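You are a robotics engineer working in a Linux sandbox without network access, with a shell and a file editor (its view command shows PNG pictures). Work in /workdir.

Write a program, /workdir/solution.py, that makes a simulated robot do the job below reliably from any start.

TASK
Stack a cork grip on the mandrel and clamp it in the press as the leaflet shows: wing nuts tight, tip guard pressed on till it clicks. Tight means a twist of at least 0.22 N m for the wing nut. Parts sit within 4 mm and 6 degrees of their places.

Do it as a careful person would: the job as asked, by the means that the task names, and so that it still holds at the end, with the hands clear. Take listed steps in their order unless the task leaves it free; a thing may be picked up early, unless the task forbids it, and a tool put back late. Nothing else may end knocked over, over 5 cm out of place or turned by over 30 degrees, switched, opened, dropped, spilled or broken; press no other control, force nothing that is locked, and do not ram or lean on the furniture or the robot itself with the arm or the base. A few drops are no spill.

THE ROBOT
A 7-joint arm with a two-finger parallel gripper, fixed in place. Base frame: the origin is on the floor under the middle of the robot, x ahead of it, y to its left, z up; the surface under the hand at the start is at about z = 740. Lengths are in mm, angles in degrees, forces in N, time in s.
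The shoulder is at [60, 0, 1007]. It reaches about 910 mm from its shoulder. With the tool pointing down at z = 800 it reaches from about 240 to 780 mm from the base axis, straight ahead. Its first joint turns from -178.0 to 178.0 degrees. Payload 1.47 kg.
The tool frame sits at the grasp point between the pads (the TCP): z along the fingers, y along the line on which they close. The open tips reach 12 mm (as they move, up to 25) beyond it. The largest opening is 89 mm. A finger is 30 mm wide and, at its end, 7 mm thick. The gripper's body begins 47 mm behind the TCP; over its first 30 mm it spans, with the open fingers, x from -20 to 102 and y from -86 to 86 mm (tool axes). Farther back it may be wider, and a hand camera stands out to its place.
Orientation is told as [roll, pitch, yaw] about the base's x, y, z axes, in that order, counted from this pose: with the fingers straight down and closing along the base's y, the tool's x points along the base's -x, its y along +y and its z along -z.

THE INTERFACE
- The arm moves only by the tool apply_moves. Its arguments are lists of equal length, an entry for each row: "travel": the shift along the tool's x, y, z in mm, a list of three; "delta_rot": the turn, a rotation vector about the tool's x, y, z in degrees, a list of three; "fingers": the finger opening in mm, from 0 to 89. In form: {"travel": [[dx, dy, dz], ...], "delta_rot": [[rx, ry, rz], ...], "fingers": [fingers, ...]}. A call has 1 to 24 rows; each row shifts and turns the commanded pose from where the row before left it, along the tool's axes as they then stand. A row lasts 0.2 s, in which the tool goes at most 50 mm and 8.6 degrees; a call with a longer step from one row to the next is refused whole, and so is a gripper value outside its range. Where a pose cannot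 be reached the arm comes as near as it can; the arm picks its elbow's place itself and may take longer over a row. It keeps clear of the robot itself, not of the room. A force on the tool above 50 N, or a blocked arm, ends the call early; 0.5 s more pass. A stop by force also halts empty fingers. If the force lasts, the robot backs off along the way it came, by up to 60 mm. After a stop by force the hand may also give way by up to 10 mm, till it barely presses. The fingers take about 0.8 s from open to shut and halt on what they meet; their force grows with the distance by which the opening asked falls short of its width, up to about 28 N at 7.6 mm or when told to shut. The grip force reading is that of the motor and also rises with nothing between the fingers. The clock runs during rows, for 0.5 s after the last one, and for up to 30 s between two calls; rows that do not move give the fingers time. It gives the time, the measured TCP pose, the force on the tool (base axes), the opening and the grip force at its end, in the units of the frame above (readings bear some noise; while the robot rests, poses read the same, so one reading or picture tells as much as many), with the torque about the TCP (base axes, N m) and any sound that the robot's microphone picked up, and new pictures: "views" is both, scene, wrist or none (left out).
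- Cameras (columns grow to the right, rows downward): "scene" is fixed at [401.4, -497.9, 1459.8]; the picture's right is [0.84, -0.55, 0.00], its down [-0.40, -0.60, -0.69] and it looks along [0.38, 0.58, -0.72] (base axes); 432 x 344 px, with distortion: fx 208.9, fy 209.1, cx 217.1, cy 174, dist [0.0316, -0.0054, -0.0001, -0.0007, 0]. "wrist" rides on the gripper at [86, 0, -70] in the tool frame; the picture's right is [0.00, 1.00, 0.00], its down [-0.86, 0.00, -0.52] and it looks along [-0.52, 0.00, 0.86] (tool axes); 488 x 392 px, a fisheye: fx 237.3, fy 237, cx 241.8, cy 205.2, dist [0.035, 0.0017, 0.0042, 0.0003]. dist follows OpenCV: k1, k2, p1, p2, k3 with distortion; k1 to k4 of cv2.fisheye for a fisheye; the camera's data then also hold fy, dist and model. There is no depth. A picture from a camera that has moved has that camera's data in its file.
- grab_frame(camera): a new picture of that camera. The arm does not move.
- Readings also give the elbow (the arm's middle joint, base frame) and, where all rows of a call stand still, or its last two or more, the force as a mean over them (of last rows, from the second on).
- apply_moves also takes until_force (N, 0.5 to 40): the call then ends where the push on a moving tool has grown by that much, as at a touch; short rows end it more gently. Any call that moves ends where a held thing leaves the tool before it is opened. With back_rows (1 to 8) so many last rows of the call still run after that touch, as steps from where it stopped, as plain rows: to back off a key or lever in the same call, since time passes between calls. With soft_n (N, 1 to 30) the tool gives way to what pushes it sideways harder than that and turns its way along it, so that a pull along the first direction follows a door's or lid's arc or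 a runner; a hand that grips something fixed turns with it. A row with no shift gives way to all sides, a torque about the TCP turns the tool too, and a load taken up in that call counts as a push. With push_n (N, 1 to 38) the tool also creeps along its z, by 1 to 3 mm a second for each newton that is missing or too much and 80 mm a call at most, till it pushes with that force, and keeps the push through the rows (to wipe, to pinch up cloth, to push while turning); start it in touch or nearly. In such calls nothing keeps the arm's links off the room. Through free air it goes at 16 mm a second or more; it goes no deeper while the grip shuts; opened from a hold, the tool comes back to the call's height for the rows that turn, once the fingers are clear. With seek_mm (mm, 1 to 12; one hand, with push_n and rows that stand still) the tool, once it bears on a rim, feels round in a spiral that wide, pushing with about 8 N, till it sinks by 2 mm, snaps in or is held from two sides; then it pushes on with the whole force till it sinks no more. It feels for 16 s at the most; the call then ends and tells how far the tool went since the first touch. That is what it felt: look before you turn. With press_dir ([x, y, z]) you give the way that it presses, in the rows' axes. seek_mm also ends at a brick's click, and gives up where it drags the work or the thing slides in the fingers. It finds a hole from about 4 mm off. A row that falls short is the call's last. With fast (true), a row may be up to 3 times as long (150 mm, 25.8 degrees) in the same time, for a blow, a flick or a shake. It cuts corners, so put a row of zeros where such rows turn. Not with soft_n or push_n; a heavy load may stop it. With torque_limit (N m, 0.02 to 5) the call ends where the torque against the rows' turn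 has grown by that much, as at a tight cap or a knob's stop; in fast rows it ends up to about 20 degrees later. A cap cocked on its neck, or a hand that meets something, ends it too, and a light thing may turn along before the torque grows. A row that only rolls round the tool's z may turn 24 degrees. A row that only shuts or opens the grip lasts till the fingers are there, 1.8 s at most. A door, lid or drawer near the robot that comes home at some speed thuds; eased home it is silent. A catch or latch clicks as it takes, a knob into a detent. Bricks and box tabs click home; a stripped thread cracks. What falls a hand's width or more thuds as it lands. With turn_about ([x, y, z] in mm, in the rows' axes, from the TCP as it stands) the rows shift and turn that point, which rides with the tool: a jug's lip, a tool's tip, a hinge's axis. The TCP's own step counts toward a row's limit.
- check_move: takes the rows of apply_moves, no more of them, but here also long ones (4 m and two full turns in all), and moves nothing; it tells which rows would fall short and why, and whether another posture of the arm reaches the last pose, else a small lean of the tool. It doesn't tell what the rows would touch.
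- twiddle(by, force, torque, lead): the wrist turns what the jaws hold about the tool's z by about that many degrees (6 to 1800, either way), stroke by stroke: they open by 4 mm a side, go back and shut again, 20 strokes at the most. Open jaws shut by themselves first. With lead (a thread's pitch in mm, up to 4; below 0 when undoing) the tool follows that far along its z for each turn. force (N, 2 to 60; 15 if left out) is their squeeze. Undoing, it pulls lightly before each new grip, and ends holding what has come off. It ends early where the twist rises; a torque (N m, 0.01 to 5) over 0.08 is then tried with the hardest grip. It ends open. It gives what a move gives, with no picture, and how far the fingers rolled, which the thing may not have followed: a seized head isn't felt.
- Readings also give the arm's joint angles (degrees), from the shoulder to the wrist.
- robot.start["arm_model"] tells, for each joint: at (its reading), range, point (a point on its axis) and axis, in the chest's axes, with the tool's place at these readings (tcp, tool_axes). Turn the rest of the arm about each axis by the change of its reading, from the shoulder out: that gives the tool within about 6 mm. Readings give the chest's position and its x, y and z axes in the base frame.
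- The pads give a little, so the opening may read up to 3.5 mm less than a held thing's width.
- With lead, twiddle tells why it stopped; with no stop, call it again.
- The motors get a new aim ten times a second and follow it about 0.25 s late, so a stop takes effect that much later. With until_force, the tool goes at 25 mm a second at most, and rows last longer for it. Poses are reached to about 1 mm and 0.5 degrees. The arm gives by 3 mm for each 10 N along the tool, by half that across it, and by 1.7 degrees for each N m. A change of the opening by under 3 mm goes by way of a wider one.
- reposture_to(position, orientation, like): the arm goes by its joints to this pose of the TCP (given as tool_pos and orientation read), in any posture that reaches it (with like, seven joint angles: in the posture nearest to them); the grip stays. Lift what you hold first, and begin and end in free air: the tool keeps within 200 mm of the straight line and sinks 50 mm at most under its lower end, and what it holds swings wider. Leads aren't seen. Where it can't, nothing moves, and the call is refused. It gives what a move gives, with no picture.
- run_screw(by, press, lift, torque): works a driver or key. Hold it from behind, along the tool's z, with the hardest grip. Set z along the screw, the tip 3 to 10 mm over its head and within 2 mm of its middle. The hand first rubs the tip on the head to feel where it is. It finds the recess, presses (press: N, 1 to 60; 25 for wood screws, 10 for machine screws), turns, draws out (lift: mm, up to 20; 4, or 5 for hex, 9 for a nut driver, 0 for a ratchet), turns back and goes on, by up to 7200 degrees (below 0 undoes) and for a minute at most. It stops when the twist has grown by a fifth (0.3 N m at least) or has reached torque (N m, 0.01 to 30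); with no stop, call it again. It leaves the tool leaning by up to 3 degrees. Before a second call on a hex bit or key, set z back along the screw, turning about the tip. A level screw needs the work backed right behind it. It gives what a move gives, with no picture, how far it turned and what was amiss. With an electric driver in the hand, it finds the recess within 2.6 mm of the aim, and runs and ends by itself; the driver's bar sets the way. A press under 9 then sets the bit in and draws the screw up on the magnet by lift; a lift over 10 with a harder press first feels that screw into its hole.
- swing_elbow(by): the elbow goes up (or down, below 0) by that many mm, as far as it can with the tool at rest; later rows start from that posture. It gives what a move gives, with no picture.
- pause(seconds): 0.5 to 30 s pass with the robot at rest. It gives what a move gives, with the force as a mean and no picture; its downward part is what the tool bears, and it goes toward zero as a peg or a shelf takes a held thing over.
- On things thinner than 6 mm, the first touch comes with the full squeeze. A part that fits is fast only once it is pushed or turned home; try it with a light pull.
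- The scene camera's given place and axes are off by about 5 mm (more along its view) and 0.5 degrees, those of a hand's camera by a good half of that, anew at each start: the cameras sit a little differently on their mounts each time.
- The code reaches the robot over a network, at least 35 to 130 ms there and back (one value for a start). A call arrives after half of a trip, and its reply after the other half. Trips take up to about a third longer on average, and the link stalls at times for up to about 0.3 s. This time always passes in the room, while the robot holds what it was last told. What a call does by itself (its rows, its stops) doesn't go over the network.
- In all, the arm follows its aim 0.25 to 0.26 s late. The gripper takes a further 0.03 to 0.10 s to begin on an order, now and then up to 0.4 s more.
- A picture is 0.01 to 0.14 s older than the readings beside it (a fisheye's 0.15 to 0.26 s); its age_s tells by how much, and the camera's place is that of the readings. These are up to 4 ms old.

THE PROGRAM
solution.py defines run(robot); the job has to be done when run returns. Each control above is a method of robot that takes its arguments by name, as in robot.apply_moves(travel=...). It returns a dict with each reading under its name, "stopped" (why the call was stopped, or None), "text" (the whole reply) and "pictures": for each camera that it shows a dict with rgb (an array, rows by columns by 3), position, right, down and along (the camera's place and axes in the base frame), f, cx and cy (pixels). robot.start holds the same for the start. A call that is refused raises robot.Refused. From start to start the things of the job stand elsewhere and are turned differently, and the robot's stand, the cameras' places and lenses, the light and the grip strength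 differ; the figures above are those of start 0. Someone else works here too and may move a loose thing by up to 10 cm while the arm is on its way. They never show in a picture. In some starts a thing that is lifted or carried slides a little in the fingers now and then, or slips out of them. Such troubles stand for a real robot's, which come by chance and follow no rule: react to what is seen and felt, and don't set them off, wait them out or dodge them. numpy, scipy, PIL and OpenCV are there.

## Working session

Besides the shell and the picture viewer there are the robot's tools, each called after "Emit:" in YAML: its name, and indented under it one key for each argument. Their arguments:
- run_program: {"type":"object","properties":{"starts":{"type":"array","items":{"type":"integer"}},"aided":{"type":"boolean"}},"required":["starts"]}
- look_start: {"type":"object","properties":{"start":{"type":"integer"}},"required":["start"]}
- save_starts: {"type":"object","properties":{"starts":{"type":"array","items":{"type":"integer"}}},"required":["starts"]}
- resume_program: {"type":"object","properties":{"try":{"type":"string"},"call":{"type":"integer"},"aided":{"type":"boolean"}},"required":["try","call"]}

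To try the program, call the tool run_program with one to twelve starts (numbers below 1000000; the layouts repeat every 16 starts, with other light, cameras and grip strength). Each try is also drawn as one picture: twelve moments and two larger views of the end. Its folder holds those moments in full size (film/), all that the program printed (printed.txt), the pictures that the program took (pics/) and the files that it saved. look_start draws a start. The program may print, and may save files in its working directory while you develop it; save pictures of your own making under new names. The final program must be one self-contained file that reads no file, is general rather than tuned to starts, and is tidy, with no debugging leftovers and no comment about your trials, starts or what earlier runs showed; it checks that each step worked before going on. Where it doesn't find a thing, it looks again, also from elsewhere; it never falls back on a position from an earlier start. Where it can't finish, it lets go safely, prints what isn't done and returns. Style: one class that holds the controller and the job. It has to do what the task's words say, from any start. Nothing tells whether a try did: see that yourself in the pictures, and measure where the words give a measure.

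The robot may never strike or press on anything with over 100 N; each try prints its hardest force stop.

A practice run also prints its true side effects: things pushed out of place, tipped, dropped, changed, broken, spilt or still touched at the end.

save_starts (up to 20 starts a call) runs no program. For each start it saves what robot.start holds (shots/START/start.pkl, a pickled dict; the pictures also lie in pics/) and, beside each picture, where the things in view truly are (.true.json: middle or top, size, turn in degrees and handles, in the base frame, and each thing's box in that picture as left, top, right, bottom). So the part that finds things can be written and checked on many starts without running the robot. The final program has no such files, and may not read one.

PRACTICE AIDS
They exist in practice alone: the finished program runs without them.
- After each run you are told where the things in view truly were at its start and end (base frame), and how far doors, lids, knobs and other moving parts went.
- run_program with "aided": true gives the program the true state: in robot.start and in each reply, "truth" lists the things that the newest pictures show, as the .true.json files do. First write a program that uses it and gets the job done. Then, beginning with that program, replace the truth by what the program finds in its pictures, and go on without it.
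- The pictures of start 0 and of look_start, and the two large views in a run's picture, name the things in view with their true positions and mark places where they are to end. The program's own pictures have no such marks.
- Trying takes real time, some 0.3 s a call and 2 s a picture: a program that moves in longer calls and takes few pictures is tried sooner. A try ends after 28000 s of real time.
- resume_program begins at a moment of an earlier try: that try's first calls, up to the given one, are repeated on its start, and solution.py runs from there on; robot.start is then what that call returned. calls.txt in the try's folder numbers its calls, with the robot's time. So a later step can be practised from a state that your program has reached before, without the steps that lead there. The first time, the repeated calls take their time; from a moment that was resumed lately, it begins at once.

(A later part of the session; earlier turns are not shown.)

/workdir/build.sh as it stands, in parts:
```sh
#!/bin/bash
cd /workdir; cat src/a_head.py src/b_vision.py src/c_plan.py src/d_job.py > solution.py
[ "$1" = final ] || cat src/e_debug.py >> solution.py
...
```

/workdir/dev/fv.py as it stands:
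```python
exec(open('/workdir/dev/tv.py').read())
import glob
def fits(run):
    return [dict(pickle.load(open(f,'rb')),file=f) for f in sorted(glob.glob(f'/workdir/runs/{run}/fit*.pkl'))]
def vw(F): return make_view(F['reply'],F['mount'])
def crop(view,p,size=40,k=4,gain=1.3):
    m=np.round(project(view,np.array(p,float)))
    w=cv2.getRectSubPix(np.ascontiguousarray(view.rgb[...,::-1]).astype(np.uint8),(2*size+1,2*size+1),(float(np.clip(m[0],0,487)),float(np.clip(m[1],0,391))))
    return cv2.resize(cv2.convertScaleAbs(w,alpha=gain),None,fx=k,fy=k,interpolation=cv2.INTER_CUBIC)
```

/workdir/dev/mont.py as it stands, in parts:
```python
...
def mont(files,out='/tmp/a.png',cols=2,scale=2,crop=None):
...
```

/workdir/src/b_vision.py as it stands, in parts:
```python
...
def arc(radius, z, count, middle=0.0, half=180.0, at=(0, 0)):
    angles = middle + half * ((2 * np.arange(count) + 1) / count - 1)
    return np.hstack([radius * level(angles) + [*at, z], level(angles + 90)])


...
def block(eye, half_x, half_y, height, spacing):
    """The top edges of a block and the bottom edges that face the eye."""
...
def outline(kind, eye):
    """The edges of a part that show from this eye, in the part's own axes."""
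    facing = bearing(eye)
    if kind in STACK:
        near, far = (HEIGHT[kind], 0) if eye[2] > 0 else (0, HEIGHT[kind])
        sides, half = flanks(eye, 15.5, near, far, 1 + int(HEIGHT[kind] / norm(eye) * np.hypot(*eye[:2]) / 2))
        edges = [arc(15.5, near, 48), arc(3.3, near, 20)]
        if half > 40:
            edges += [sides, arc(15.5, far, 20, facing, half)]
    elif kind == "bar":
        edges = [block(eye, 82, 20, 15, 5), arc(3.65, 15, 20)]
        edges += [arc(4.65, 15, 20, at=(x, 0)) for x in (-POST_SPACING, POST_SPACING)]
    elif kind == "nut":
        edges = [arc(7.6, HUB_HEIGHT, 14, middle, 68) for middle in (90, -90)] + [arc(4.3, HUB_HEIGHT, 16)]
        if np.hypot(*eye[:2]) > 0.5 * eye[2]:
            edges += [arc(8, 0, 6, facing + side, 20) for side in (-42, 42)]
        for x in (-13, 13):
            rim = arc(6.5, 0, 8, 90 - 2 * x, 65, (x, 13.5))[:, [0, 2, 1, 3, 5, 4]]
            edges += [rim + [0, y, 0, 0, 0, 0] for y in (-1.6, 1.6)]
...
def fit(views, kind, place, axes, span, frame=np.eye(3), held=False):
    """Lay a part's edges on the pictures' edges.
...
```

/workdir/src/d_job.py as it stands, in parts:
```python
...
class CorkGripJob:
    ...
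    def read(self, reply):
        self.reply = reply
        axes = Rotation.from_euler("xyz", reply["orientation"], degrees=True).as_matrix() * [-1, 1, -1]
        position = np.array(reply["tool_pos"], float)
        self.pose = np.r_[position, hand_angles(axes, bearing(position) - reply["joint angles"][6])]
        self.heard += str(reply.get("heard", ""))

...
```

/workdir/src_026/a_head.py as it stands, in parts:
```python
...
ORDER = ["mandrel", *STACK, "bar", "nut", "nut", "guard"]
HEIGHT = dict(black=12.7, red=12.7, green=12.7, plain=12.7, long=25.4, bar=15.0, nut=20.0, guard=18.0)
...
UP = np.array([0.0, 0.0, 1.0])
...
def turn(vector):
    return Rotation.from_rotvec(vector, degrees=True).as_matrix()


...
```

Emit:
run_program:
  starts: [2,3,5,14]
  aided: true

```text
start 2: the program ran to its end; ended at 421 s after 185 calls; force stops 0; side effects: none; picture: runs/028_start2/film.png
truly, at the start (base frame, mm): steel mandrel middle [731.0, 198.0, 851.0], turned 90.0 degrees; black cork ring middle [747.0, 101.0, 746.0], turned 75.0 degrees; red cork ring middle [376.0, -105.0, 746.0], turned -171.0 degrees; plain cork ring middle [525.0, 330.0, 746.0], turned 45.0 degrees; plain cork ring middle [512.0, 42.0, 746.0], turned -4.0 degrees; long cork ring middle [679.0, 277.0, 753.0], turned 138.0 degrees; green cork ring middle [585.0, -264.0, 746.0], turned 114.0 degrees; long cork ring middle [628.0, 471.0, 753.0], turned 173.0 degrees; plain cork ring middle [505.0, 267.0, 746.0], turned 72.0 degrees; red cork ring middle [392.0, -389.0, 746.0], turned -162.0 degrees; black cork ring middle [804.0, 4.0, 746.0], turned 63.0 degrees; press bar middle [714.0, -277.0, 747.0], turned 100.0 degrees; wing nut middle [619.0, 377.0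, 750.0], turned -55.0 degrees; wing nut middle [643.0, -109.0, 750.0], turned 37.0 degrees; tip guard middle [466.0, -3.0, 749.0], turned -47.0 degrees
truly, at the end (base frame, mm): steel mandrel middle [600.0, 30.0, 849.0], turned 91.0 degrees; red cork ring middle [600.0, 30.0, 784.0], turned -164.0 degrees; plain cork ring middle [600.0, 30.0, 797.0], turned 24.0 degrees; plain cork ring middle [600.0, 30.0, 822.0], turned -57.0 degrees; long cork ring middle [679.0, 277.0, 753.0], turned 138.0 degrees; green cork ring middle [585.0, -264.0, 746.0], turned 114.0 degrees; long cork ring middle [628.0, 471.0, 753.0], turned 173.0 degrees; plain cork ring middle [600.0, 30.0, 809.0], turned 51.0 degrees; red cork ring middle [392.0, -389.0, 746.0], turned -162.0 degrees; black cork ring middle [804.0, 4.0, 746.0], turned 63.0 degrees; press bar middle [714.0, -277.0, 747.0], turned 100.0 degrees; wing nut middle [619.0, 377.0, 750.0], turned -55.0 degrees; wing nut middle [643.0, -109.0, 750.0], turned 37.0 degrees; tip guard middle [466.0, -3.0, 749.0], turned -47.0 degrees
plain: it is not seen in its place
plain: it is not seen in its place
plain: it is not seen in its place
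plain: no plain part is in sight
plain: no plain part is in sight
plain: no plain part is in sight
plain: no plain part is in sight
Stopped (plain failed). Not done: plain, plain, long, green, long, plain, red, black, bar, nut, nut, guard.
real 592

start 3: the program ran to its end; ended at 418 s after 186 calls; force stops 0; side effects: none; picture: runs/028_start3/film.png
truly, at the start (base frame, mm): steel mandrel middle [781.0, 148.0, 851.0], turned 90.0 degrees; black cork ring middle [844.0, 255.0, 746.0], turned 0.0 degrees; red cork ring middle [517.0, -130.0, 746.0], turned 170.0 degrees; plain cork ring middle [448.0, -56.0, 746.0], turned -133.0 degrees; plain cork ring middle [702.0, -201.0, 746.0], turned 58.0 degrees; long cork ring middle [681.0, 159.0, 753.0], turned 120.0 degrees; green cork ring middle [761.0, -62.0, 746.0], turned 94.0 degrees; long cork ring middle [525.0, 82.0, 753.0], turned 136.0 degrees; plain cork ring middle [580.0, 304.0, 746.0], turned -163.0 degrees; red cork ring middle [629.0, -283.0, 746.0], turned 15.0 degrees; press bar middle [683.0, -405.0, 747.0], turned 87.0 degrees; wing nut middle [559.0, -13.0, 750.0], turned 158.0 degrees; wing nut middle [485.0, -302.0, 750.0], turned -104.0 degrees; tip guard middle [628.0, -330.0, 749.0], turned 11.0 degrees
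truly, at the end (base frame, mm): steel mandrel middle [650.0, -20.0, 849.0], turned 89.0 degrees; red cork ring middle [650.0, -20.0, 784.0], turned -171.0 degrees; plain cork ring middle [650.0, -20.0, 809.0], turned -133.0 degrees; plain cork ring middle [650.0, -20.0, 822.0], turned 76.0 degrees; long cork ring middle [681.0, 159.0, 753.0], turned 120.0 degrees; green cork ring middle [761.0, -62.0, 746.0], turned 94.0 degrees; long cork ring middle [525.0, 82.0, 753.0], turned 136.0 degrees; plain cork ring middle [650.0, -20.0, 797.0], turned 156.0 degrees; red cork ring middle [629.0, -283.0, 746.0], turned 15.0 degrees; black cork ring middle [650.0, -20.0, 771.0], turned -113.0 degrees; press bar middle [683.0, -405.0, 747.0], turned 87.0 degrees; wing nut middle [559.0, -13.0, 750.0], turned 158.0 degrees; wing nut middle [485.0, -302.0, 750.0], turned -104.0 degrees; tip guard middle [628.0, -330.0, 749.0], turned 11.0 degrees
plain: it is not seen in its place
plain: it is not seen in its place
plain: it is not seen in its place
plain: no plain part is in sight
plain: no plain part is in sight
plain: no plain part is in sight
plain: no plain part is in sight
Stopped (plain failed). Not done: plain, plain, long, green, long, plain, red, black, bar, nut, nut, guard.
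real 603

start 5: the program ran to its end; ended at 457 s after 210 calls; force stops 0; side effects: none; picture: runs/028_start5/film.png
truly, at the start (base frame, mm): steel mandrel middle [731.0, 98.0, 851.0], turned 90.0 degrees; black cork ring middle [494.0, 293.0, 746.0], turned 136.0 degrees; red cork ring middle [589.0, -390.0, 746.0], turned -65.0 degrees; plain cork ring middle [711.0, 209.0, 746.0], turned 126.0 degrees; plain cork ring middle [674.0, -176.0, 746.0], turned -110.0 degrees; long cork ring middle [638.0, 165.0, 753.0], turned 15.0 degrees; green cork ring middle [799.0, -84.0, 746.0], turned 0.0 degrees; long cork ring middle [735.0, -34.0, 753.0], turned -71.0 degrees; plain cork ring middle [499.0, 83.0, 746.0], turned -154.0 degrees; red cork ring middle [536.0, -294.0, 746.0], turned -171.0 degrees; black cork ring middle [788.0, 151.0, 746.0], turned -66.0 degrees; press bar middle [405.0, -162.0, 747.0], turned 133.0 degrees; wing nut middle [492.0, 17.0, 750.0], turned 110.0 degrees; wing nut middle [712.0, -117.0, 750.0], turned -58.0 degrees
truly, at the end (base frame, mm): steel mandrel middle [600.0, -70.0, 849.0], turned 90.0 degrees; black cork ring middle [600.0, -70.0, 771.0], turned 106.0 degrees; red cork ring middle [600.0, -70.0, 784.0], turned -31.0 degrees; plain cork ring middle [600.0, -70.0, 797.0], turned 89.0 degrees; plain cork ring middle [600.0, -70.0, 822.0], turned -100.0 degrees; long cork ring middle [638.0, 165.0, 753.0], turned 15.0 degrees; green cork ring middle [799.0, -84.0, 746.0], turned 0.0 degrees; long cork ring middle [735.0, -34.0, 753.0], turned -71.0 degrees; plain cork ring middle [600.0, -70.0, 809.0], turned -161.0 degrees; red cork ring middle [536.0, -294.0, 746.0], turned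 -171.0 degrees; black cork ring middle [788.0, 151.0, 746.0], turned -66.0 degrees; press bar middle [405.0, -162.0, 747.0], turned 133.0 degrees; wing nut middle [492.0, 17.0, 750.0], turned 110.0 degrees; wing nut middle [712.0, -117.0, 750.0], turned -58.0 degrees; tip guard middle [480.0, -81.0, 749.0], turned 136.0 degrees
plain: it is not seen in its place
plain: it is not seen in its place
plain: it is not seen in its place
plain: no plain part is in sight
plain: no plain part is in sight
plain: no plain part is in sight
plain: no plain part is in sight
Stopped (plain failed). Not done: plain, plain, long, green, long, plain, red, black, bar, nut, nut, guard.
real 658

start 14: the program ran to its end; ended at 1706 s after 1356 calls; force stops 0; side effects: none; picture: runs/028_start14/film.png
truly, at the start (base frame, mm): steel mandrel middle [731.0, -2.0, 851.0], turned 90.0 degrees; black cork ring middle [592.0, 73.0, 746.0], turned 132.0 degrees; red cork ring middle [426.0, -159.0, 746.0], turned 178.0 degrees; plain cork ring middle [882.0, 170.0, 746.0], turned -77.0 degrees; plain cork ring middle [362.0, -363.0, 746.0], turned -39.0 degrees; long cork ring middle [650.0, 183.0, 753.0], turned 178.0 degrees; green cork ring middle [476.0, -79.0, 746.0], turned -136.0 degrees; long cork ring middle [529.0, -219.0, 753.0], turned 85.0 degrees; plain cork ring middle [357.0, 29.0, 746.0], turned 98.0 degrees; red cork ring middle [673.0, -367.0, 746.0], turned 118.0 degrees; black cork ring middle [833.0, 33.0, 746.0], turned -175.0 degrees; press bar middle [818.0, -176.0, 747.0], turned 2.0 degrees; wing nut middle [360.0, -70.0, 750.0], turned 98.0 degrees; wing nut middle [650.0, -286.0, 750.0], turned -172.0 degrees; tip guard middle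 [377.0, -457.0, 749.0], turned 108.0 degrees
truly, at the end (base frame, mm): steel mandrel middle [600.0, -170.0, 849.0], turned 83.0 degrees; black cork ring middle [600.0, -170.0, 771.0], turned 135.0 degrees; red cork ring middle [600.0, -170.0, 784.0], turned -180.0 degrees; plain cork ring middle [600.0, -170.0, 885.0], turned -88.0 degrees; plain cork ring middle [600.0, -170.0, 797.0], turned 19.0 degrees; long cork ring middle [600.0, -170.0, 828.0], turned -178.0 degrees; green cork ring middle [600.0, -170.0, 847.0], turned -138.0 degrees; long cork ring middle [600.0, -170.0, 866.0], turned -126.0 degrees; plain cork ring middle [600.0, -170.0, 809.0], turned 100.0 degrees; press bar middle [600.0, -170.0, 924.0], turned 89.0 degrees; wing nut middle [600.0, -230.0, 941.0], turned -108.0 degrees; wing nut middle [600.0, -110.0, 943.0], turned 109.0 degrees; tip guard middle [600.0, -169.0, 952.0], turned 160.0 degrees
fetching parts: the fingers closed to 0 mm at the nut part
plain: it is not seen in its place
plain: it is not seen in its place
tightening: the fingers did not close on a nut's wings
Done: the grip is stacked and clamped, and the tip guard is on.
real 11938
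```

```bash
cd /workdir; grep -E "attempt|tighten|run_down|! |fit part_sits|fit nut_sits|fit guard_sits" runs/028_start14/log.txt | awk '{$1=$1};1' | sed 's/namespace(place=array//; s/yaw=np.float64//; s/true (.*//' | cut -c1-150 | tail -75
```

```text
3.5 > attempt finding the parts real 3
28.4 > attempt fetching parts real 51
49.1 ! take the fingers closed to 0 mm at the nut part
109.9 > attempt mandrel real 156
138.0 > attempt black real 191
160.0 fit part_sits black [ 599.2 -169.2 762.6] d [-0.7 0.4 5.6] [0. 0. 0.] s 0.73 
160.0 > attempt red real 223
186.9 fit part_sits red [ 600.6 -169.1 775.9] d [0.7 0.6 6.2] [0. 0. 0.] s 0.77 
186.9 > attempt plain real 268
209.2 fit part_sits plain [ 599.9 -169.5 758.4] d [ 0. 0.2 -24. ] [0. 0. 0.] s 0.60 
211.2 fit part_sits plain [ 599.7 -169.3 758.4] d [ -0.2 0.4 -24. ] [0. 0. 0.] s 0.63 
245.0 fit part_sits plain [ 599.5 -169.7 788.2] d [-0.4 -0.1 5.8] [0. 0. 0.] s 0.58 
245.0 > attempt plain real 356
267.6 fit part_sits plain [ 600.3 -168.9 771.3] d [ 0.4 0.7 -23.8] [0. 0. 0.] s 0.59 
269.6 fit part_sits plain [ 600.6 -168.2 771.1] d [ 0.7 1.4 -24. ] [0. 0. 0.] s 0.62 
303.2 fit part_sits plain [ 600.6 -169.6 804.8] d [ 0.7 -0. 9.7] [0. 0. 0.] s 0.54 
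303.2 > attempt long real 441
327.5 fit part_sits long [ 600.6 -169.6 816.6] d [0.7 0. 8.8] [0. 0. 0.] s 0.55 
327.5 > attempt green real 481
347.1 fit part_sits green [ 599.6 -169. 840. ] d [-0.3 0.6 6.8] [0. 0. 0.] s 0.66 
347.1 > attempt long real 517
373.9 fit part_sits long [ 600.6 -169.9 855.2] d [ 0.7 -0.3 9.3] [0. 0. 0.] s 0.68 
373.9 > attempt plain real 561
400.6 fit part_sits plain [ 600.6 -169.3 880.6] d [0.7 0.3 9.3] [0. 0. 0.] s 0.61 
400.6 > attempt red real 615
424.7 fit part_sits red [ 599.2 -169.7 891.4] d [-0.7 -0.1 7.4] [0. 0. 0.] s 0.84 
424.7 > attempt black real 668
448.7 fit part_sits black [ 599.2 -169.9 903.8] d [-0.7 -0.3 7.1] [0. 0. 0.] s 0.68 
448.7 > attempt bar real 724
504.7 fit part_sits bar [ 599.2 -169.8 916.1] d [-0.7 -0.2 6.7] [0. 0. 0.] s 0.71 
504.7 > attempt nut real 889
527.0 fit nut_sits nut [ 598.6 -109.9 938.8] d [-1.2 -0.3 -0.9] [ 0. 0. -4.3] s 0.78 
527.0 > attempt nut real 921
552.6 fit nut_sits nut [ 598.8 -229.7 938.5] d [-1.2 -0.1 -1.2] [0. 0. 0.6] s 0.82 
552.6 > attempt tightening real 957
554.2 fit nut_sits nut [ 600.9 -109.8 940.3] d [ 1.1 -0.1 0.6] [ 0. 0. -0.1] s 0.74 
554.2 > run_down ([ 599.8, -109.6, 939.7]), (-3.8610241543060257)) 933.8 real 959
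632.8 fit nut_sits nut [ 601.2 -229.8 940.8] d [ 1.2 -0.2 1.1] [ 0. 0. -0.] s 0.82 
632.8 > run_down ([ 600. , -229.6, 939.7]), (0.5600325743950579)) 932.4 real 1079
718.3 > tighten ([ 600. , -229.6, 932.4]), (-105.99999999999997)) real 1212
774.1 tighten 1 [ 600.4 -229. 966.8 57.6 0.4 -0.2] err [ 0.1 -0. -0. 0.4 0.3 -0.1] F [0.4, -0.4, -0.4] Tz -0.01 gap 46.1
774.1 < tighten 375.89999999993233
774.1 > tighten ([ 599.8, -109.6, 933.8]), (-83.20000000000002)) real 1712
1573.5 tighten 1 [ 600.7 -111.1 966.7 -67.6 2.2 -0.1] err [ 0. 0. 0. -0.5 0. 0. ] F [-0.5, 0.7, -0.1] Tz -0.02 gap 46.0
1573.5 < tighten 344.39999999672364
1573.5 > tighten ([ 600. , -229.6, 931.1]), (57.29999999999999)) real 11343
1579.8 ! tighten the fingers did not close on a nut's wings
1613.7 fit nut_sits nut [ 598.6 -109.6 931.4] d [-1.2 0.1 -1.2] [0. 0. 0.7] s 0.85 
1613.7 > run_down ([ 599.8, -109.6, 932.6]), (-66.38153675051711)) 933.8 real 11387
1616.5 fit nut_sits nut [ 600.2 -229.8 930.2] d [ 0.2 -0.2 -0.9] [ 0. 0. 10.4] s 0.81 
1616.5 > run_down ([ 600. , -229.6, 931.1]), (67.70838802988365)) 932.4 real 11389
1617.4 > tighten ([ 600. , -229.6, 931.1]), (67.70838802988365)) real 11390
1625.0 tighten 1 [ 600. -229.6 967.5 65.7 -0.2 -0.1] err [-0.1 -0. 0.6 -0.5 -0.1 -0. ] F [-0.4, 0.3, 0.3] Tz 0.02 gap 45.9
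1625.0 < tighten 1.8000000000065484
1625.0 > tighten ([ 599.8, -109.6, 932.6]), (-66.38153675051711)) real 11415
1678.0 tighten 1 [ 599.4 -107.6 968.9 -72.6 4.5 -0.5] err [ 0. 0. 0.1 -0.5 0. 0.1] F [0.2, -0.4, 0.4] Tz 0.02 gap 46.0
1678.0 < tighten 5.599999999918509
1678.0 > attempt guard real 11852
1702.2 fit guard_sits guard [ 599.2 -169.6 942.2] d [-0.7 0. -0.8] [0. 0. 0.] s 0.89 
```

```bash
cd /workdir; f(){ awk -v a=$1 -v b=$2 '$1>=a && $1<=b' runs/028_start14/log.txt | awk '{$1=$1};1' | sed 's/err \[[^]]*\]//; s/stopped in row/ST/' | cut -c1-125; }; f 716 775 | sed -n '1,60p'; echo ......; f 775 1580 | awk 'NR<40 || NR%60==0'; f 1565 1582
```

```text
717.1 wind 8 [ 600. -229.9 967.6 -106. -0. 0. ]  F [3.8, -1.8, 0.6] Tz 0.04 gap 3.3
718.3 clamp 1 [ 599.3 -229.4 967.1 -106. -0. 0.1]  F [-0.4, -0.4, 0.0] Tz 0.02 gap 46.1
718.3 > tighten namespace(place=array([ 600. , -229.6, 932.4]), yaw=np.float64(-105.99999999999997)) real 1212
724.6 grip_wings 26 [ 600.3 -229. 966.7 73.9 0.3 0.1]  F [-0.1, -0.3, 0.3] Tz 0.03 gap 46.1
725.4 grip_wings 1 [ 600.4 -228.6 967.1 73.8 0.3 0.1]  F [0.4, 0.6, -1.1] Tz -0.01 gap 46.1
726.8 grip_wings 1 [ 600.4 -228.6 967.1 73.8 0.3 0.1]  F [0.0, 0.1, -0.3] Tz -0.02 gap 3.3
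727.8 wind 1 [ 600.5 -228.6 967.1 72. 0.2 0.1]  F [3.2, 1.6, -0.1] Tz 0.04 gap 3.3
729.5 wind 6 [ 600.6 -228.7 967.1 60.1 0.2 -0.1]  F [3.1, 1.2, 0.5] Tz 0.03 gap 3.3
731.7 wind 8 [ 601. -229.9 966.9 -12. 0.3 0.1]  F [5.9, 0.0, 0.0] Tz 0.05 gap 3.3
734.3 wind 10 [ 599.8 -230.8 966.6 -102.3 0.2 0.2]  F [1.0, -2.9, 0.4] Tz 0.03 gap 3.3
735.5 grip_wings 1 [ 599.9 -229.2 967.6 -101.8 0.2 0.2]  F [-0.1, -0.3, 1.0] Tz 0.01 gap 46.2
737.7 grip_wings 8 [ 600.2 -229. 968. 77.8 -0.1 -0.1]  F [0.4, -0.3, 0.3] Tz 0.0 gap 46.2
738.5 grip_wings 1 [ 600.3 -229.4 967.7 77.6 -0. -0.1]  F [0.5, 0.9, 0.3] Tz 0.04 gap 46.2
739.9 grip_wings 1 [ 600.1 -229.7 967.8 77.6 -0. -0.2]  F [3.2, -0.7, 0.6] Tz 0.02 gap 3.1
740.6 wind 1 [ 600.1 -229.7 967.8 75.6 0.1 -0.4]  F [2.8, -1.3, -0.7] Tz 0.05 gap 3.1
742.4 wind 6 [ 600. -229.9 967.9 63.6 -0. 0. ]  F [-1.0, 0.3, 0.6] Tz 0.04 gap 3.1
744.6 wind 8 [ 599.9 -229.6 967.6 -8.6 0.1 -0.1]  F [3.4, -1.4, 0.6] Tz 0.04 gap 3.1
747.0 wind 10 [ 600. -229.5 967.5 -61.7 -0. -0.1]  F [1.2, -0.7, 0.8] Tz 0.03 gap 3.1 ST 7: the torque grew by the amount ask
748.6 wind 3 [ 600. -229.5 967.5 -66.1 -0. -0.1]  F [0.6, -0.1, 0.4] Tz 0.2 gap 3.1
750.7 wind 6 [ 600.1 -229.5 967.4 -77.9 -0.1 0. ]  F [-1.0, 0.3, 0.5] Tz 0.29 gap 3.4
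751.9 wind 3 [ 600.1 -229.5 967.4 -82.9 -0.1 -0. ]  F [-0.1, -1.5, 0.6] Tz 0.28 gap 3.4
753.5 wind 3 [ 600.2 -229.6 967.4 -87.7 -0.2 -0.2]  F [-2.9, 0.1, 0.2] Tz 0.32 gap 3.4
755.1 wind 3 [ 600.1 -229.5 967.4 -93.2 -0. 0. ]  F [-1.2, 0.5, 0.3] Tz 0.24 gap 3.4
756.2 wind 3 [ 600.1 -229.5 967.4 -98.1 -0. 0. ]  F [-0.2, -0.4, -0.1] Tz 0.2 gap 3.4
758.4 wind 4 [ 600. -229.8 967. -105.9 -0.1 0.3]  F [5.5, 0.4, 0.0] Tz 0.18 gap 3.4
759.6 grip_wings 1 [ 599. -229.3 967. -106.6 -0. -0.1]  F [-1.1, 0.0, 0.5] Tz -0.01 gap 45.8
762.0 grip_wings 9 [ 600.6 -229.3 967.7 73.7 -0.2 0. ]  F [0.1, -0.4, -0.2] Tz -0.05 gap 45.8
762.7 grip_wings 1 [ 599.9 -229.5 967. 73.4 -0.2 0.1]  F [0.2, -0.1, 0.8] Tz 0.01 gap 45.8
763.9 grip_wings 1 [ 600.3 -228.7 966.9 73.8 0.3 -0.2]  F [2.6, -0.1, 0.5] Tz 0.13 gap 3.4
764.7 wind 1 [ 600.4 -228.7 966.9 72.2 0.1 0. ]  F [2.2, -0.1, -0.5] Tz 0.26 gap 3.7
765.9 wind 3 [ 600.3 -228.7 966.9 67.3 0.2 -0.3]  F [1.1, 1.5, 0.4] Tz 0.32 gap 3.7
767.4 wind 3 [ 600.5 -228.8 966.9 62.4 0.1 -0.1]  F [1.8, 2.6, 0.0] Tz 0.41 gap 3.7
768.2 twist 1 [ 600.5 -228.8 966.8 62.3 0.1 -0.1]  F [2.5, 1.1, 0.3] Tz 0.29 gap 3.7
769.0 twist 1 [ 600.5 -228.8 966.8 62.2 0.1 -0.2]  F [2.4, 2.8, -1.0] Tz 0.27 gap 3.7
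770.5 wind 3 [ 600.4 -228.9 966.9 57.3 0.3 -0.3]  F [4.8, 2.6, 0.7] Tz 0.45 gap 3.7
771.3 twist 1 [ 600.4 -228.9 966.8 57.2 0.4 -0.3]  F [4.5, 2.4, 0.5] Tz 0.37 gap 3.7
772.1 twist 1 [ 600.4 -228.9 966.8 57.2 0.4 -0.2]  F [5.0, 2.3, 0.4] Tz 0.38 gap 3.7
774.1 tighten 1 [ 600.4 -229. 966.8 57.6 0.4 -0.2]  F [0.4, -0.4, -0.4] Tz -0.01 gap 46.1
774.1 < tighten 375.89999999993233
774.1 > tighten namespace(place=array([ 599.8, -109.6, 933.8]), yaw=np.float64(-83.20000000000002)) real 1712
......
776.4 grip_wings 8 [ 600.3 -110.8 968.1 96. 0.1 0.1]  F [0.0, 0.2, -0.1] Tz 0.01 gap 46.1
777.2 grip_wings 1 [ 599.1 -109.6 969.2 96.8 0.1 0.1]  F [0.5, -0.6, 0.5] Tz -0.02 gap 46.1
778.6 grip_wings 1 [ 599.8 -110.1 968.9 96.9 0.1 -0.1]  F [2.9, -0.2, -0.2] Tz 0.04 gap 3.3
779.4 wind 1 [ 599.9 -110. 968.9 95. -0. 0.1]  F [2.1, -0.9, 0.4] Tz 0.06 gap 3.3
781.9 wind 6 [ 599.7 -110. 968.9 83. -0. -0.2]  F [4.3, -1.3, 0.3] Tz 0.13 gap 3.3
783.7 wind 6 [ 599.8 -110. 968.9 71.1 -0.1 0.2]  F [0.2, -3.8, -0.3] Tz 0.19 gap 3.3
785.5 wind 6 [ 599.7 -109.8 968.8 59.2 -0.3 -0.1]  F [-0.1, -3.1, 0.0] Tz 0.13 gap 3.3
788.0 wind 6 [ 599.8 -109.8 968.8 47.1 -0.4 0.1]  F [0.6, -1.4, -0.1] Tz 0.09 gap 3.3
792.0 wind 8 [ 599.8 -109.7 968.8 -12.2 -0.3 -0.2]  F [-3.4, -0.7, 0.4] Tz 0.03 gap 3.3 ST 8: the torque grew by the amount a
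793.0 wind 3 [ 599.8 -109.7 968.8 -12.9 -0.4 -0.2]  F [-2.1, -0.5, 0.2] Tz 0.07 gap 3.3 ST 3: the torque grew by the amount a
794.0 wind 3 [ 599.8 -109.7 968.8 -13.6 -0.4 -0.2]  F [0.6, 0.1, 0.0] Tz 0.0 gap 3.3 ST 3: the torque grew by the amount aske
795.0 wind 3 [ 599.8 -109.7 968.8 -14.2 -0.4 -0.2]  F [-0.1, -0.2, -0.9] Tz 0.01 gap 3.3 ST 3: the torque grew by the amount 
795.9 wind 3 [ 599.8 -109.8 968.8 -15. -0.4 -0.1]  F [-0.3, 0.4, -0.2] Tz 0.0 gap 3.3 ST 2: the torque grew by the amount ask
796.9 wind 3 [ 599.8 -109.8 968.8 -15.8 -0.4 -0.1]  F [-0.5, 0.1, 1.6] Tz 0.03 gap 3.3 ST 3: the torque grew by the amount as
797.9 wind 3 [ 599.8 -109.8 968.8 -16.4 -0.4 -0.1]  F [-0.4, -0.5, 0.5] Tz 0.02 gap 3.3 ST 2: the torque grew by the amount a
798.8 wind 3 [ 599.8 -109.8 968.8 -17. -0.4 0. ]  F [-1.2, -0.8, 0.7] Tz 0.03 gap 3.3 ST 2: the torque grew by the amount ask
799.8 wind 3 [ 599.8 -109.8 968.8 -17.6 -0.4 0. ]  F [-0.6, -0.2, -0.1] Tz 0.06 gap 3.3 ST 2: the torque grew by the amount a
800.8 wind 3 [ 599.8 -109.8 968.8 -18.4 -0.4 -0. ]  F [0.0, 0.2, 0.4] Tz 0.02 gap 3.3 ST 3: the torque grew by the amount ask
801.8 wind 3 [ 599.8 -109.8 968.8 -19.2 -0.4 0. ]  F [0.5, -0.4, 0.3] Tz 0.05 gap 3.3 ST 3: the torque grew by the amount ask
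802.7 wind 3 [ 599.8 -109.8 968.8 -19.7 -0.4 0. ]  F [-1.9, 0.4, 0.4] Tz 0.0 gap 3.3 ST 3: the torque grew by the amount aske
803.7 wind 3 [ 599.9 -109.8 968.8 -20.4 -0.4 0. ]  F [1.0, -0.2, 0.7] Tz 0.04 gap 3.3 ST 2: the torque grew by the amount ask
804.6 wind 3 [ 599.9 -109.8 968.8 -20.7 -0.5 -0. ]  F [0.7, 0.9, 0.6] Tz -0.07 gap 3.3 ST 2: the torque grew by the amount as
805.5 wind 3 [ 599.9 -109.8 968.8 -21.2 -0.5 0. ]  F [-2.1, 0.3, 0.5] Tz 0.01 gap 3.3 ST 2: the torque grew by the amount ask
806.5 wind 3 [ 599.9 -109.8 968.8 -21.8 -0.4 0. ]  F [1.3, 0.3, -0.6] Tz 0.03 gap 3.3 ST 3: the torque grew by the amount ask
807.4 wind 3 [ 599.9 -109.8 968.8 -22.1 -0.5 0. ]  F [0.0, 0.8, -0.1] Tz 0.02 gap 3.3 ST 2: the torque grew by the amount ask
808.4 wind 3 [ 599.9 -109.8 968.8 -22.8 -0.5 0.1]  F [-0.9, 0.4, 1.0] Tz 0.03 gap 3.3 ST 2: the torque grew by the amount ask
809.3 wind 3 [ 599.9 -109.8 968.8 -23.2 -0.5 0.1]  F [-0.3, -0.2, -0.3] Tz 0.01 gap 3.3 ST 2: the torque grew by the amount a
810.2 wind 3 [ 599.9 -109.8 968.8 -23.7 -0.5 0.1]  F [-0.9, -0.8, 0.6] Tz -0.04 gap 3.3 ST 2: the torque grew by the amount a
811.2 wind 3 [ 599.9 -109.8 968.8 -24.2 -0.4 0.1]  F [0.8, -0.6, -0.6] Tz 0.08 gap 3.3 ST 2: the torque grew by the amount as
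812.1 wind 3 [ 599.9 -109.9 968.8 -24.7 -0.5 0.1]  F [-0.5, 0.0, -0.1] Tz 0.04 gap 3.3 ST 2: the torque grew by the amount as
813.1 wind 3 [ 599.9 -109.9 968.8 -25.4 -0.4 0.1]  F [0.6, -0.7, 0.8] Tz 0.07 gap 3.3 ST 2: the torque grew by the amount ask
814.0 wind 3 [ 599.9 -109.9 968.8 -25.8 -0.5 0.1]  F [-0.7, -0.9, 0.0] Tz 0.0 gap 3.3 ST 2: the torque grew by the amount ask
815.0 wind 3 [ 599.9 -109.9 968.8 -26.4 -0.5 0.1]  F [1.7, 0.4, -0.9] Tz 0.0 gap 3.3 ST 2: the torque grew by the amount aske
816.0 wind 3 [ 599.9 -109.9 968.8 -27.2 -0.5 0.1]  F [0.5, 0.5, 0.3] Tz 0.05 gap 3.3 ST 3: the torque grew by the amount aske
816.9 wind 3 [ 599.9 -109.9 968.8 -27.8 -0.5 0.1]  F [-0.7, -0.8, -0.7] Tz 0.0 gap 3.3 ST 3: the torque grew by the amount as
817.9 wind 3 [ 599.9 -109.9 968.8 -28.2 -0.5 0.1]  F [0.6, 0.6, 0.0] Tz 0.03 gap 3.3 ST 2: the torque grew by the amount aske
818.8 wind 3 [ 599.9 -109.9 968.8 -28.7 -0.5 0.1]  F [2.0, 0.0, 0.4] Tz -0.01 gap 3.3 ST 2: the torque grew by the amount ask
819.8 wind 3 [ 599.9 -109.9 968.8 -29.4 -0.5 0.1]  F [-0.1, -0.6, 1.1] Tz 0.03 gap 3.3 ST 2: the torque grew by the amount as
820.8 wind 3 [ 599.9 -109.9 968.8 -30.1 -0.5 0.1]  F [-0.9, 0.3, 0.2] Tz 0.08 gap 3.3 ST 3: the torque grew by the amount ask
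841.8 wind 3 [ 599.9 -109.9 968.7 -48.2 -0.6 0.1]  F [-0.1, -0.6, 0.9] Tz -0.02 gap 3.3 ST 3: the torque grew by the amount a
899.2 wind 3 [ 599.8 -110.1 968.7 -82.1 -1. 0.1]  F [-0.6, 0.5, 0.5] Tz 0.13 gap 3.3 ST 2: the torque grew by the amount aske
959.3 wind 3 [ 600.4 -109.4 967.6 70.2 1.2 -0.1]  F [0.4, 0.7, -0.2] Tz 0.04 gap 3.2 ST 2: the torque grew by the amount aske
1016.3 wind 3 [ 600.6 -109.5 967.6 46.9 1.3 -0.1]  F [1.6, -0.4, 0.9] Tz 0.12 gap 3.2 ST 2: the torque grew by the amount ask
1073.3 wind 3 [ 600.7 -109.6 967.5 28.5 1.8 -0.1]  F [-0.2, -0.6, 0.0] Tz 0.14 gap 3.2 ST 2: the torque grew by the amount as
1130.1 wind 3 [ 600.8 -109.6 967.2 12.9 1.6 0. ]  F [-0.5, -0.3, 0.2] Tz 0.09 gap 3.2 ST 2: the torque grew by the amount ask
1186.2 wind 3 [ 601. -109.8 967.1 -1.3 1.7 0.1]  F [1.1, 0.4, -0.2] Tz 0.11 gap 3.2 ST 2: the torque grew by the amount asked
1242.5 wind 3 [ 601.1 -110. 966.9 -13.6 2.1 0.1]  F [1.5, 0.6, 0.7] Tz 0.1 gap 3.2 ST 2: the torque grew by the amount asked;
1298.4 wind 3 [ 601.4 -110.4 966.9 -24.2 2.4 0.1]  F [-0.1, 0.1, 1.0] Tz 0.22 gap 3.2 ST 2: the torque grew by the amount ask
1354.6 wind 3 [ 601.5 -111. 966.5 -34.3 2.1 0.3]  F [1.2, -0.9, 0.3] Tz 0.16 gap 3.3 ST 2: the torque grew by the amount aske
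1410.8 wind 3 [ 601.7 -111.6 966.7 -43.7 1.6 0.4]  F [-0.2, -0.2, 0.4] Tz 0.13 gap 3.3 ST 3: the torque grew by the amount as
1466.8 wind 3 [ 601.5 -111.9 966.6 -52.3 0.9 0.4]  F [0.4, -0.7, 0.1] Tz 0.2 gap 3.3 ST 2: the torque grew by the amount aske
1522.5 wind 3 [ 601.2 -111.9 966.5 -60. 0.5 0.1]  F [0.2, -0.7, -0.2] Tz 0.14 gap 3.3 ST 2: the torque grew by the amount ask
1579.8 ! tighten the fingers did not close on a nut's wings
1565.6 wind 3 [ 600.6 -111.4 966.6 -66.1 1.5 0. ]  F [-1.5, 0.6, -0.2] Tz 0.32 gap 3.5 ST 3: the torque grew by the amount as
1566.5 wind 3 [ 600.6 -111.3 966.6 -66.1 1.7 -0. ]  F [0.5, 0.5, -0.2] Tz 0.18 gap 3.5 ST 2: the torque grew by the amount as
1567.5 wind 3 [ 600.6 -111.3 966.6 -66.1 1.7 -0. ]  F [-1.6, 0.5, 0.2] Tz 0.2 gap 3.1 ST 2: the torque grew by the amount ask
1568.3 wind 3 [ 600.6 -111.3 966.6 -66.2 1.8 0. ]  F [0.1, 0.8, -0.2] Tz 0.18 gap 3.1 ST 2: the torque grew by the amount ask
1569.3 wind 3 [ 600.8 -111.1 966.6 -66.2 2. 0. ]  F [0.3, -0.4, 0.1] Tz 0.19 gap 3.1 ST 3: the torque grew by the amount aske
1570.3 wind 3 [ 600.7 -111.1 966.6 -66.7 2.1 0. ]  F [-1.0, 0.1, -0.4] Tz 0.29 gap 3.5 ST 3: the torque grew by the amount as
1571.3 wind 3 [ 600.7 -111.1 966.7 -66.9 2.2 -0.1]  F [0.5, 0.4, 0.3] Tz 0.29 gap 3.5 ST 3: the torque grew by the amount ask
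1572.3 wind 3 [ 600.7 -111.1 966.7 -67.1 2.2 -0.1]  F [-0.7, 1.2, -0.5] Tz 0.34 gap 3.5 ST 2: the torque grew by the amount a
1573.5 tighten 1 [ 600.7 -111.1 966.7 -67.6 2.2 -0.1]  F [-0.5, 0.7, -0.1] Tz -0.02 gap 46.0
1573.5 < tighten 344.39999999672364
1573.5 > tighten namespace(place=array([ 600. , -229.6, 931.1]), yaw=np.float64(57.29999999999999)) real 11343
1577.9 grip_wings 19 [ 599.1 -229. 966.7 57. 0.2 -0.1]  F [-0.1, -0.1, -0.3] Tz 0.01 gap 46.0
1578.6 grip_wings 1 [ 599. -229. 966.6 56.9 -0.3 -0.1]  F [-0.2, 0.0, -0.2] Tz -0.01 gap 46.0
1579.8 grip_wings 1 [ 600.1 -229.5 965.8 58.7 -0.3 -0.3]  F [3.8, -1.6, -0.4] Tz 0.7 gap 10.9
1579.8 ! tighten the fingers did not close on a nut's wings
1579.8 > let_go real 11353
1581.0 let_go 1 [ 599.4 -228.9 965.6 57.2 -0.2 0.2]  F [0.4, 0.3, -0.2] Tz -0.01 gap 39.5
1581.8 let_go 1 [ 599.3 -231.8 1008.3 57.2 -0.1 0.2]  F [-0.4, -0.1, -0.3] Tz -0.01 gap 39.5
```

```bash
cd /workdir; cat > /tmp/t.py <<'EOF'
exec(open('/workdir/dev/fv.py').read())
I=[]
for r,n in (('028_start14',10),('028_start3',5)):
  L=[F for F in fits(r) if F['who']=='part_sits' and F['kind']!='bar']
  seen=set()
  for F in L:
    if F['placed'] in seen and r=='028_start14': continue
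    seen.add(F['placed']); v=vw(F)
    I.append(crop(v,F['place']+[0,0,8+HEIGHT[F['kind']]],size=30,k=4,gain=1.0))
print(len(I))
mont(I[:18],cols=6,scale=1)
EOF
python3 /tmp/t.py; for s in 2 3 5 14; do grep -E " tip |feel_in (True|False)|feel_in .*stopped" runs/028_start$s/log.txt | awk '/ tip /{printf "T"} /stopped/{printf "x"} /True/{printf "o "} /False/{printf "F"}'; echo; done; grep -h " parts " runs/028_start14/log.txt | head -2 | cut -c1-500; grep -h "parts \[" runs/028_start2/log.txt | head -1 | cut -c1-500
```

```text
30
o TTo To To To To 
o TTo To To To To 
o TTo To To To To 
o TTo To To To To To To To To To o o o To 
    3.5 > attempt finding the parts real 3
   28.4 parts [-1.3 -2.6  0.6  0.  -0.3  0. ] bar 818 -176 0.93; plain 357 28 0.84; long 649 183 0.85; red 426 -159 0.99; long 529 -219 0.84; plain 362 -363 0.80; red 674 -366 1.01; plain 881 169 0.88; green 476 -79 0.75; black 833 33 0.76; black 592 73 0.74; guard 377 -459 1.00; nut 360 -70 0.83; nut 650 -286 0.79; press 600 -170 0.74; holder 729 0 0.67;
   29.6 parts [-0.1  1.6 -3.5  0.   0.2 -0.2] bar 714 -277 0.83; long 679 277 0.77; long 628 472 0.72; plain 512 42 0.77; red 377 -105 0.91; plain 526 330 0.77; plain 505 267 0.78; red 393 -389 0.91; green 585 -264 0.71; black 747 101 0.67; black 804 4 0.66; guard 466 -3 0.93; nut 619 377 0.76; nut 643 -109 0.68; press 600 30 0.65; holder 730 201 0.67;
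```

View /tmp/a.png

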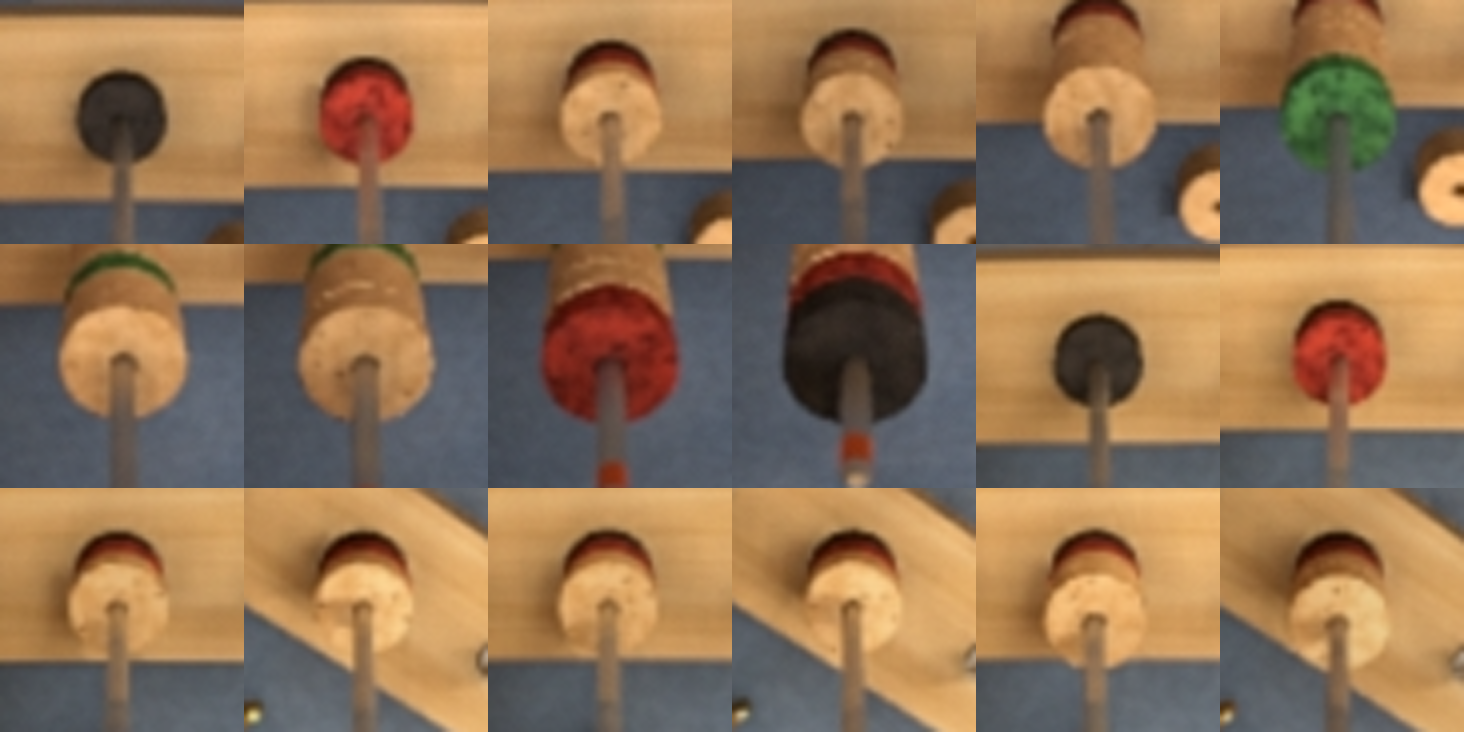

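```bash
cd /workdir; python3 - <<'EOF'
s=open('src/b_vision.py').read()
s=s.replace('''    elif kind == "bar":
        edges = [block(eye, 82''','''    elif kind == "top":
        edges = [arc(15.5, 0, 10, facing + side, 35) for side in (-125, 125)] + [arc(3.3, 0, 14, facing, 60)]
    elif kind == "bar":
        edges = [block(eye, 82''')
open('src/b_vision.py','w').write(s)
EOF
cat > /tmp/t.py <<'EOF'
exec(open('/workdir/dev/fv.py').read())
def test(v,seat,kind,axes):
    sp=[0.7,1.2,1.5,0,0,0]
    new=fit([v],'bar',seat,axes,sp)[2] if kind=='bar' else fit([v],'top',seat+HEIGHT[kind]*UP,axes,sp)[2]
    return new,fit([v],'top',seat,axes,sp)[2]
for r in ('028_start14','028_start2','028_start3','028_start5','026_start0','026_start1','026_start8','026_start12'):
  L=[F for F in fits(r) if F['who'] in('part_sits','ring_sits','bar_sits') and F['kind']!='tip']; seen=set(); P=[];A=[]
  for F in L:
    if F['placed'] in seen: continue
    seen.add(F['placed']); v=vw(F); seat=F['place']+(8*UP if r[2]=='8' else 0); k=F['kind']
    ax=F['axes'] if r[2]=='8' or k=='bar' else turn(90*UP)
    P.append('%.2f/%.2f'%test(v,seat,k,ax))
    if k!='bar': A.append('%.2f/%.2f'%test(v,seat+HEIGHT[k]*UP,ORDER[F['placed']+1],ax))
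  print(r,'\n present',*P,'\n absent ',' '*9,*A)
EOF
python3 /tmp/t.py
```

```text
028_start14 
 present 0.68/0.55 0.73/0.56 0.56/0.32 0.66/0.34 0.77/0.33 0.65/0.42 0.77/0.51 0.75/0.35 0.89/0.48 0.70/0.36 0.71/0.26 
 absent            0.46/0.68 0.51/0.73 0.47/0.56 0.31/0.66 0.51/0.77 0.33/0.65 0.34/0.77 0.35/0.75 0.37/0.89 0.37/0.70
028_start2 
 present 0.64/0.55 0.67/0.57 0.49/0.31 
 absent            0.44/0.64 0.50/0.67 0.42/0.49
028_start3 
 present 0.70/0.51 0.76/0.61 0.53/0.35 
 absent            0.50/0.70 0.52/0.76 0.45/0.53
028_start5 
 present 0.64/0.55 0.67/0.55 0.51/0.31 
 absent            0.47/0.64 0.51/0.67 0.43/0.51
026_start0 
 present 0.70/0.67 0.77/0.72 0.56/0.36 0.54/0.41 0.66/0.32 0.66/0.57 0.76/0.28 0.78/0.41 0.87/0.51 0.57/0.36 0.74/0.27 
 absent            0.58/0.70 0.64/0.77 0.41/0.56 0.40/0.54 0.57/0.66 0.30/0.66 0.52/0.76 0.46/0.78 0.49/0.87 0.39/0.57
026_start1 
 present 0.67/0.59 0.74/0.63 0.62/0.44 0.64/0.48 0.70/0.32 0.67/0.49 0.78/0.36 0.78/0.36 0.90/0.45 
 absent            0.58/0.67 0.63/0.74 0.43/0.62 0.41/0.64 0.52/0.70 0.32/0.67 0.51/0.78 0.40/0.78 0.50/0.90
026_start8 
 present 0.68/0.63 0.68/0.62 0.50/0.43 0.48/0.36 0.61/0.29 0.62/0.46 0.69/0.29 0.75/0.37 0.80/0.47 0.53/0.38 0.69/0.24 
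 absent            0.58/0.68 0.61/0.68 0.37/0.50 0.42/0.48 0.55/0.61 0.39/0.62 0.57/0.69 0.52/0.75 0.47/0.80 0.37/0.53
026_start12 
 present 0.74/0.65 0.78/0.65 0.69/0.57 0.65/0.47 0.71/0.33 0.74/0.52 0.84/0.33 0.86/0.43 0.90/0.53 0.64/0.35 0.75/0.26 
 absent            0.60/0.74 0.68/0.78 0.47/0.69 0.44/0.65 0.60/0.71 0.29/0.74 0.51/0.84 0.46/0.86 0.45/0.90 0.39/0.64
```

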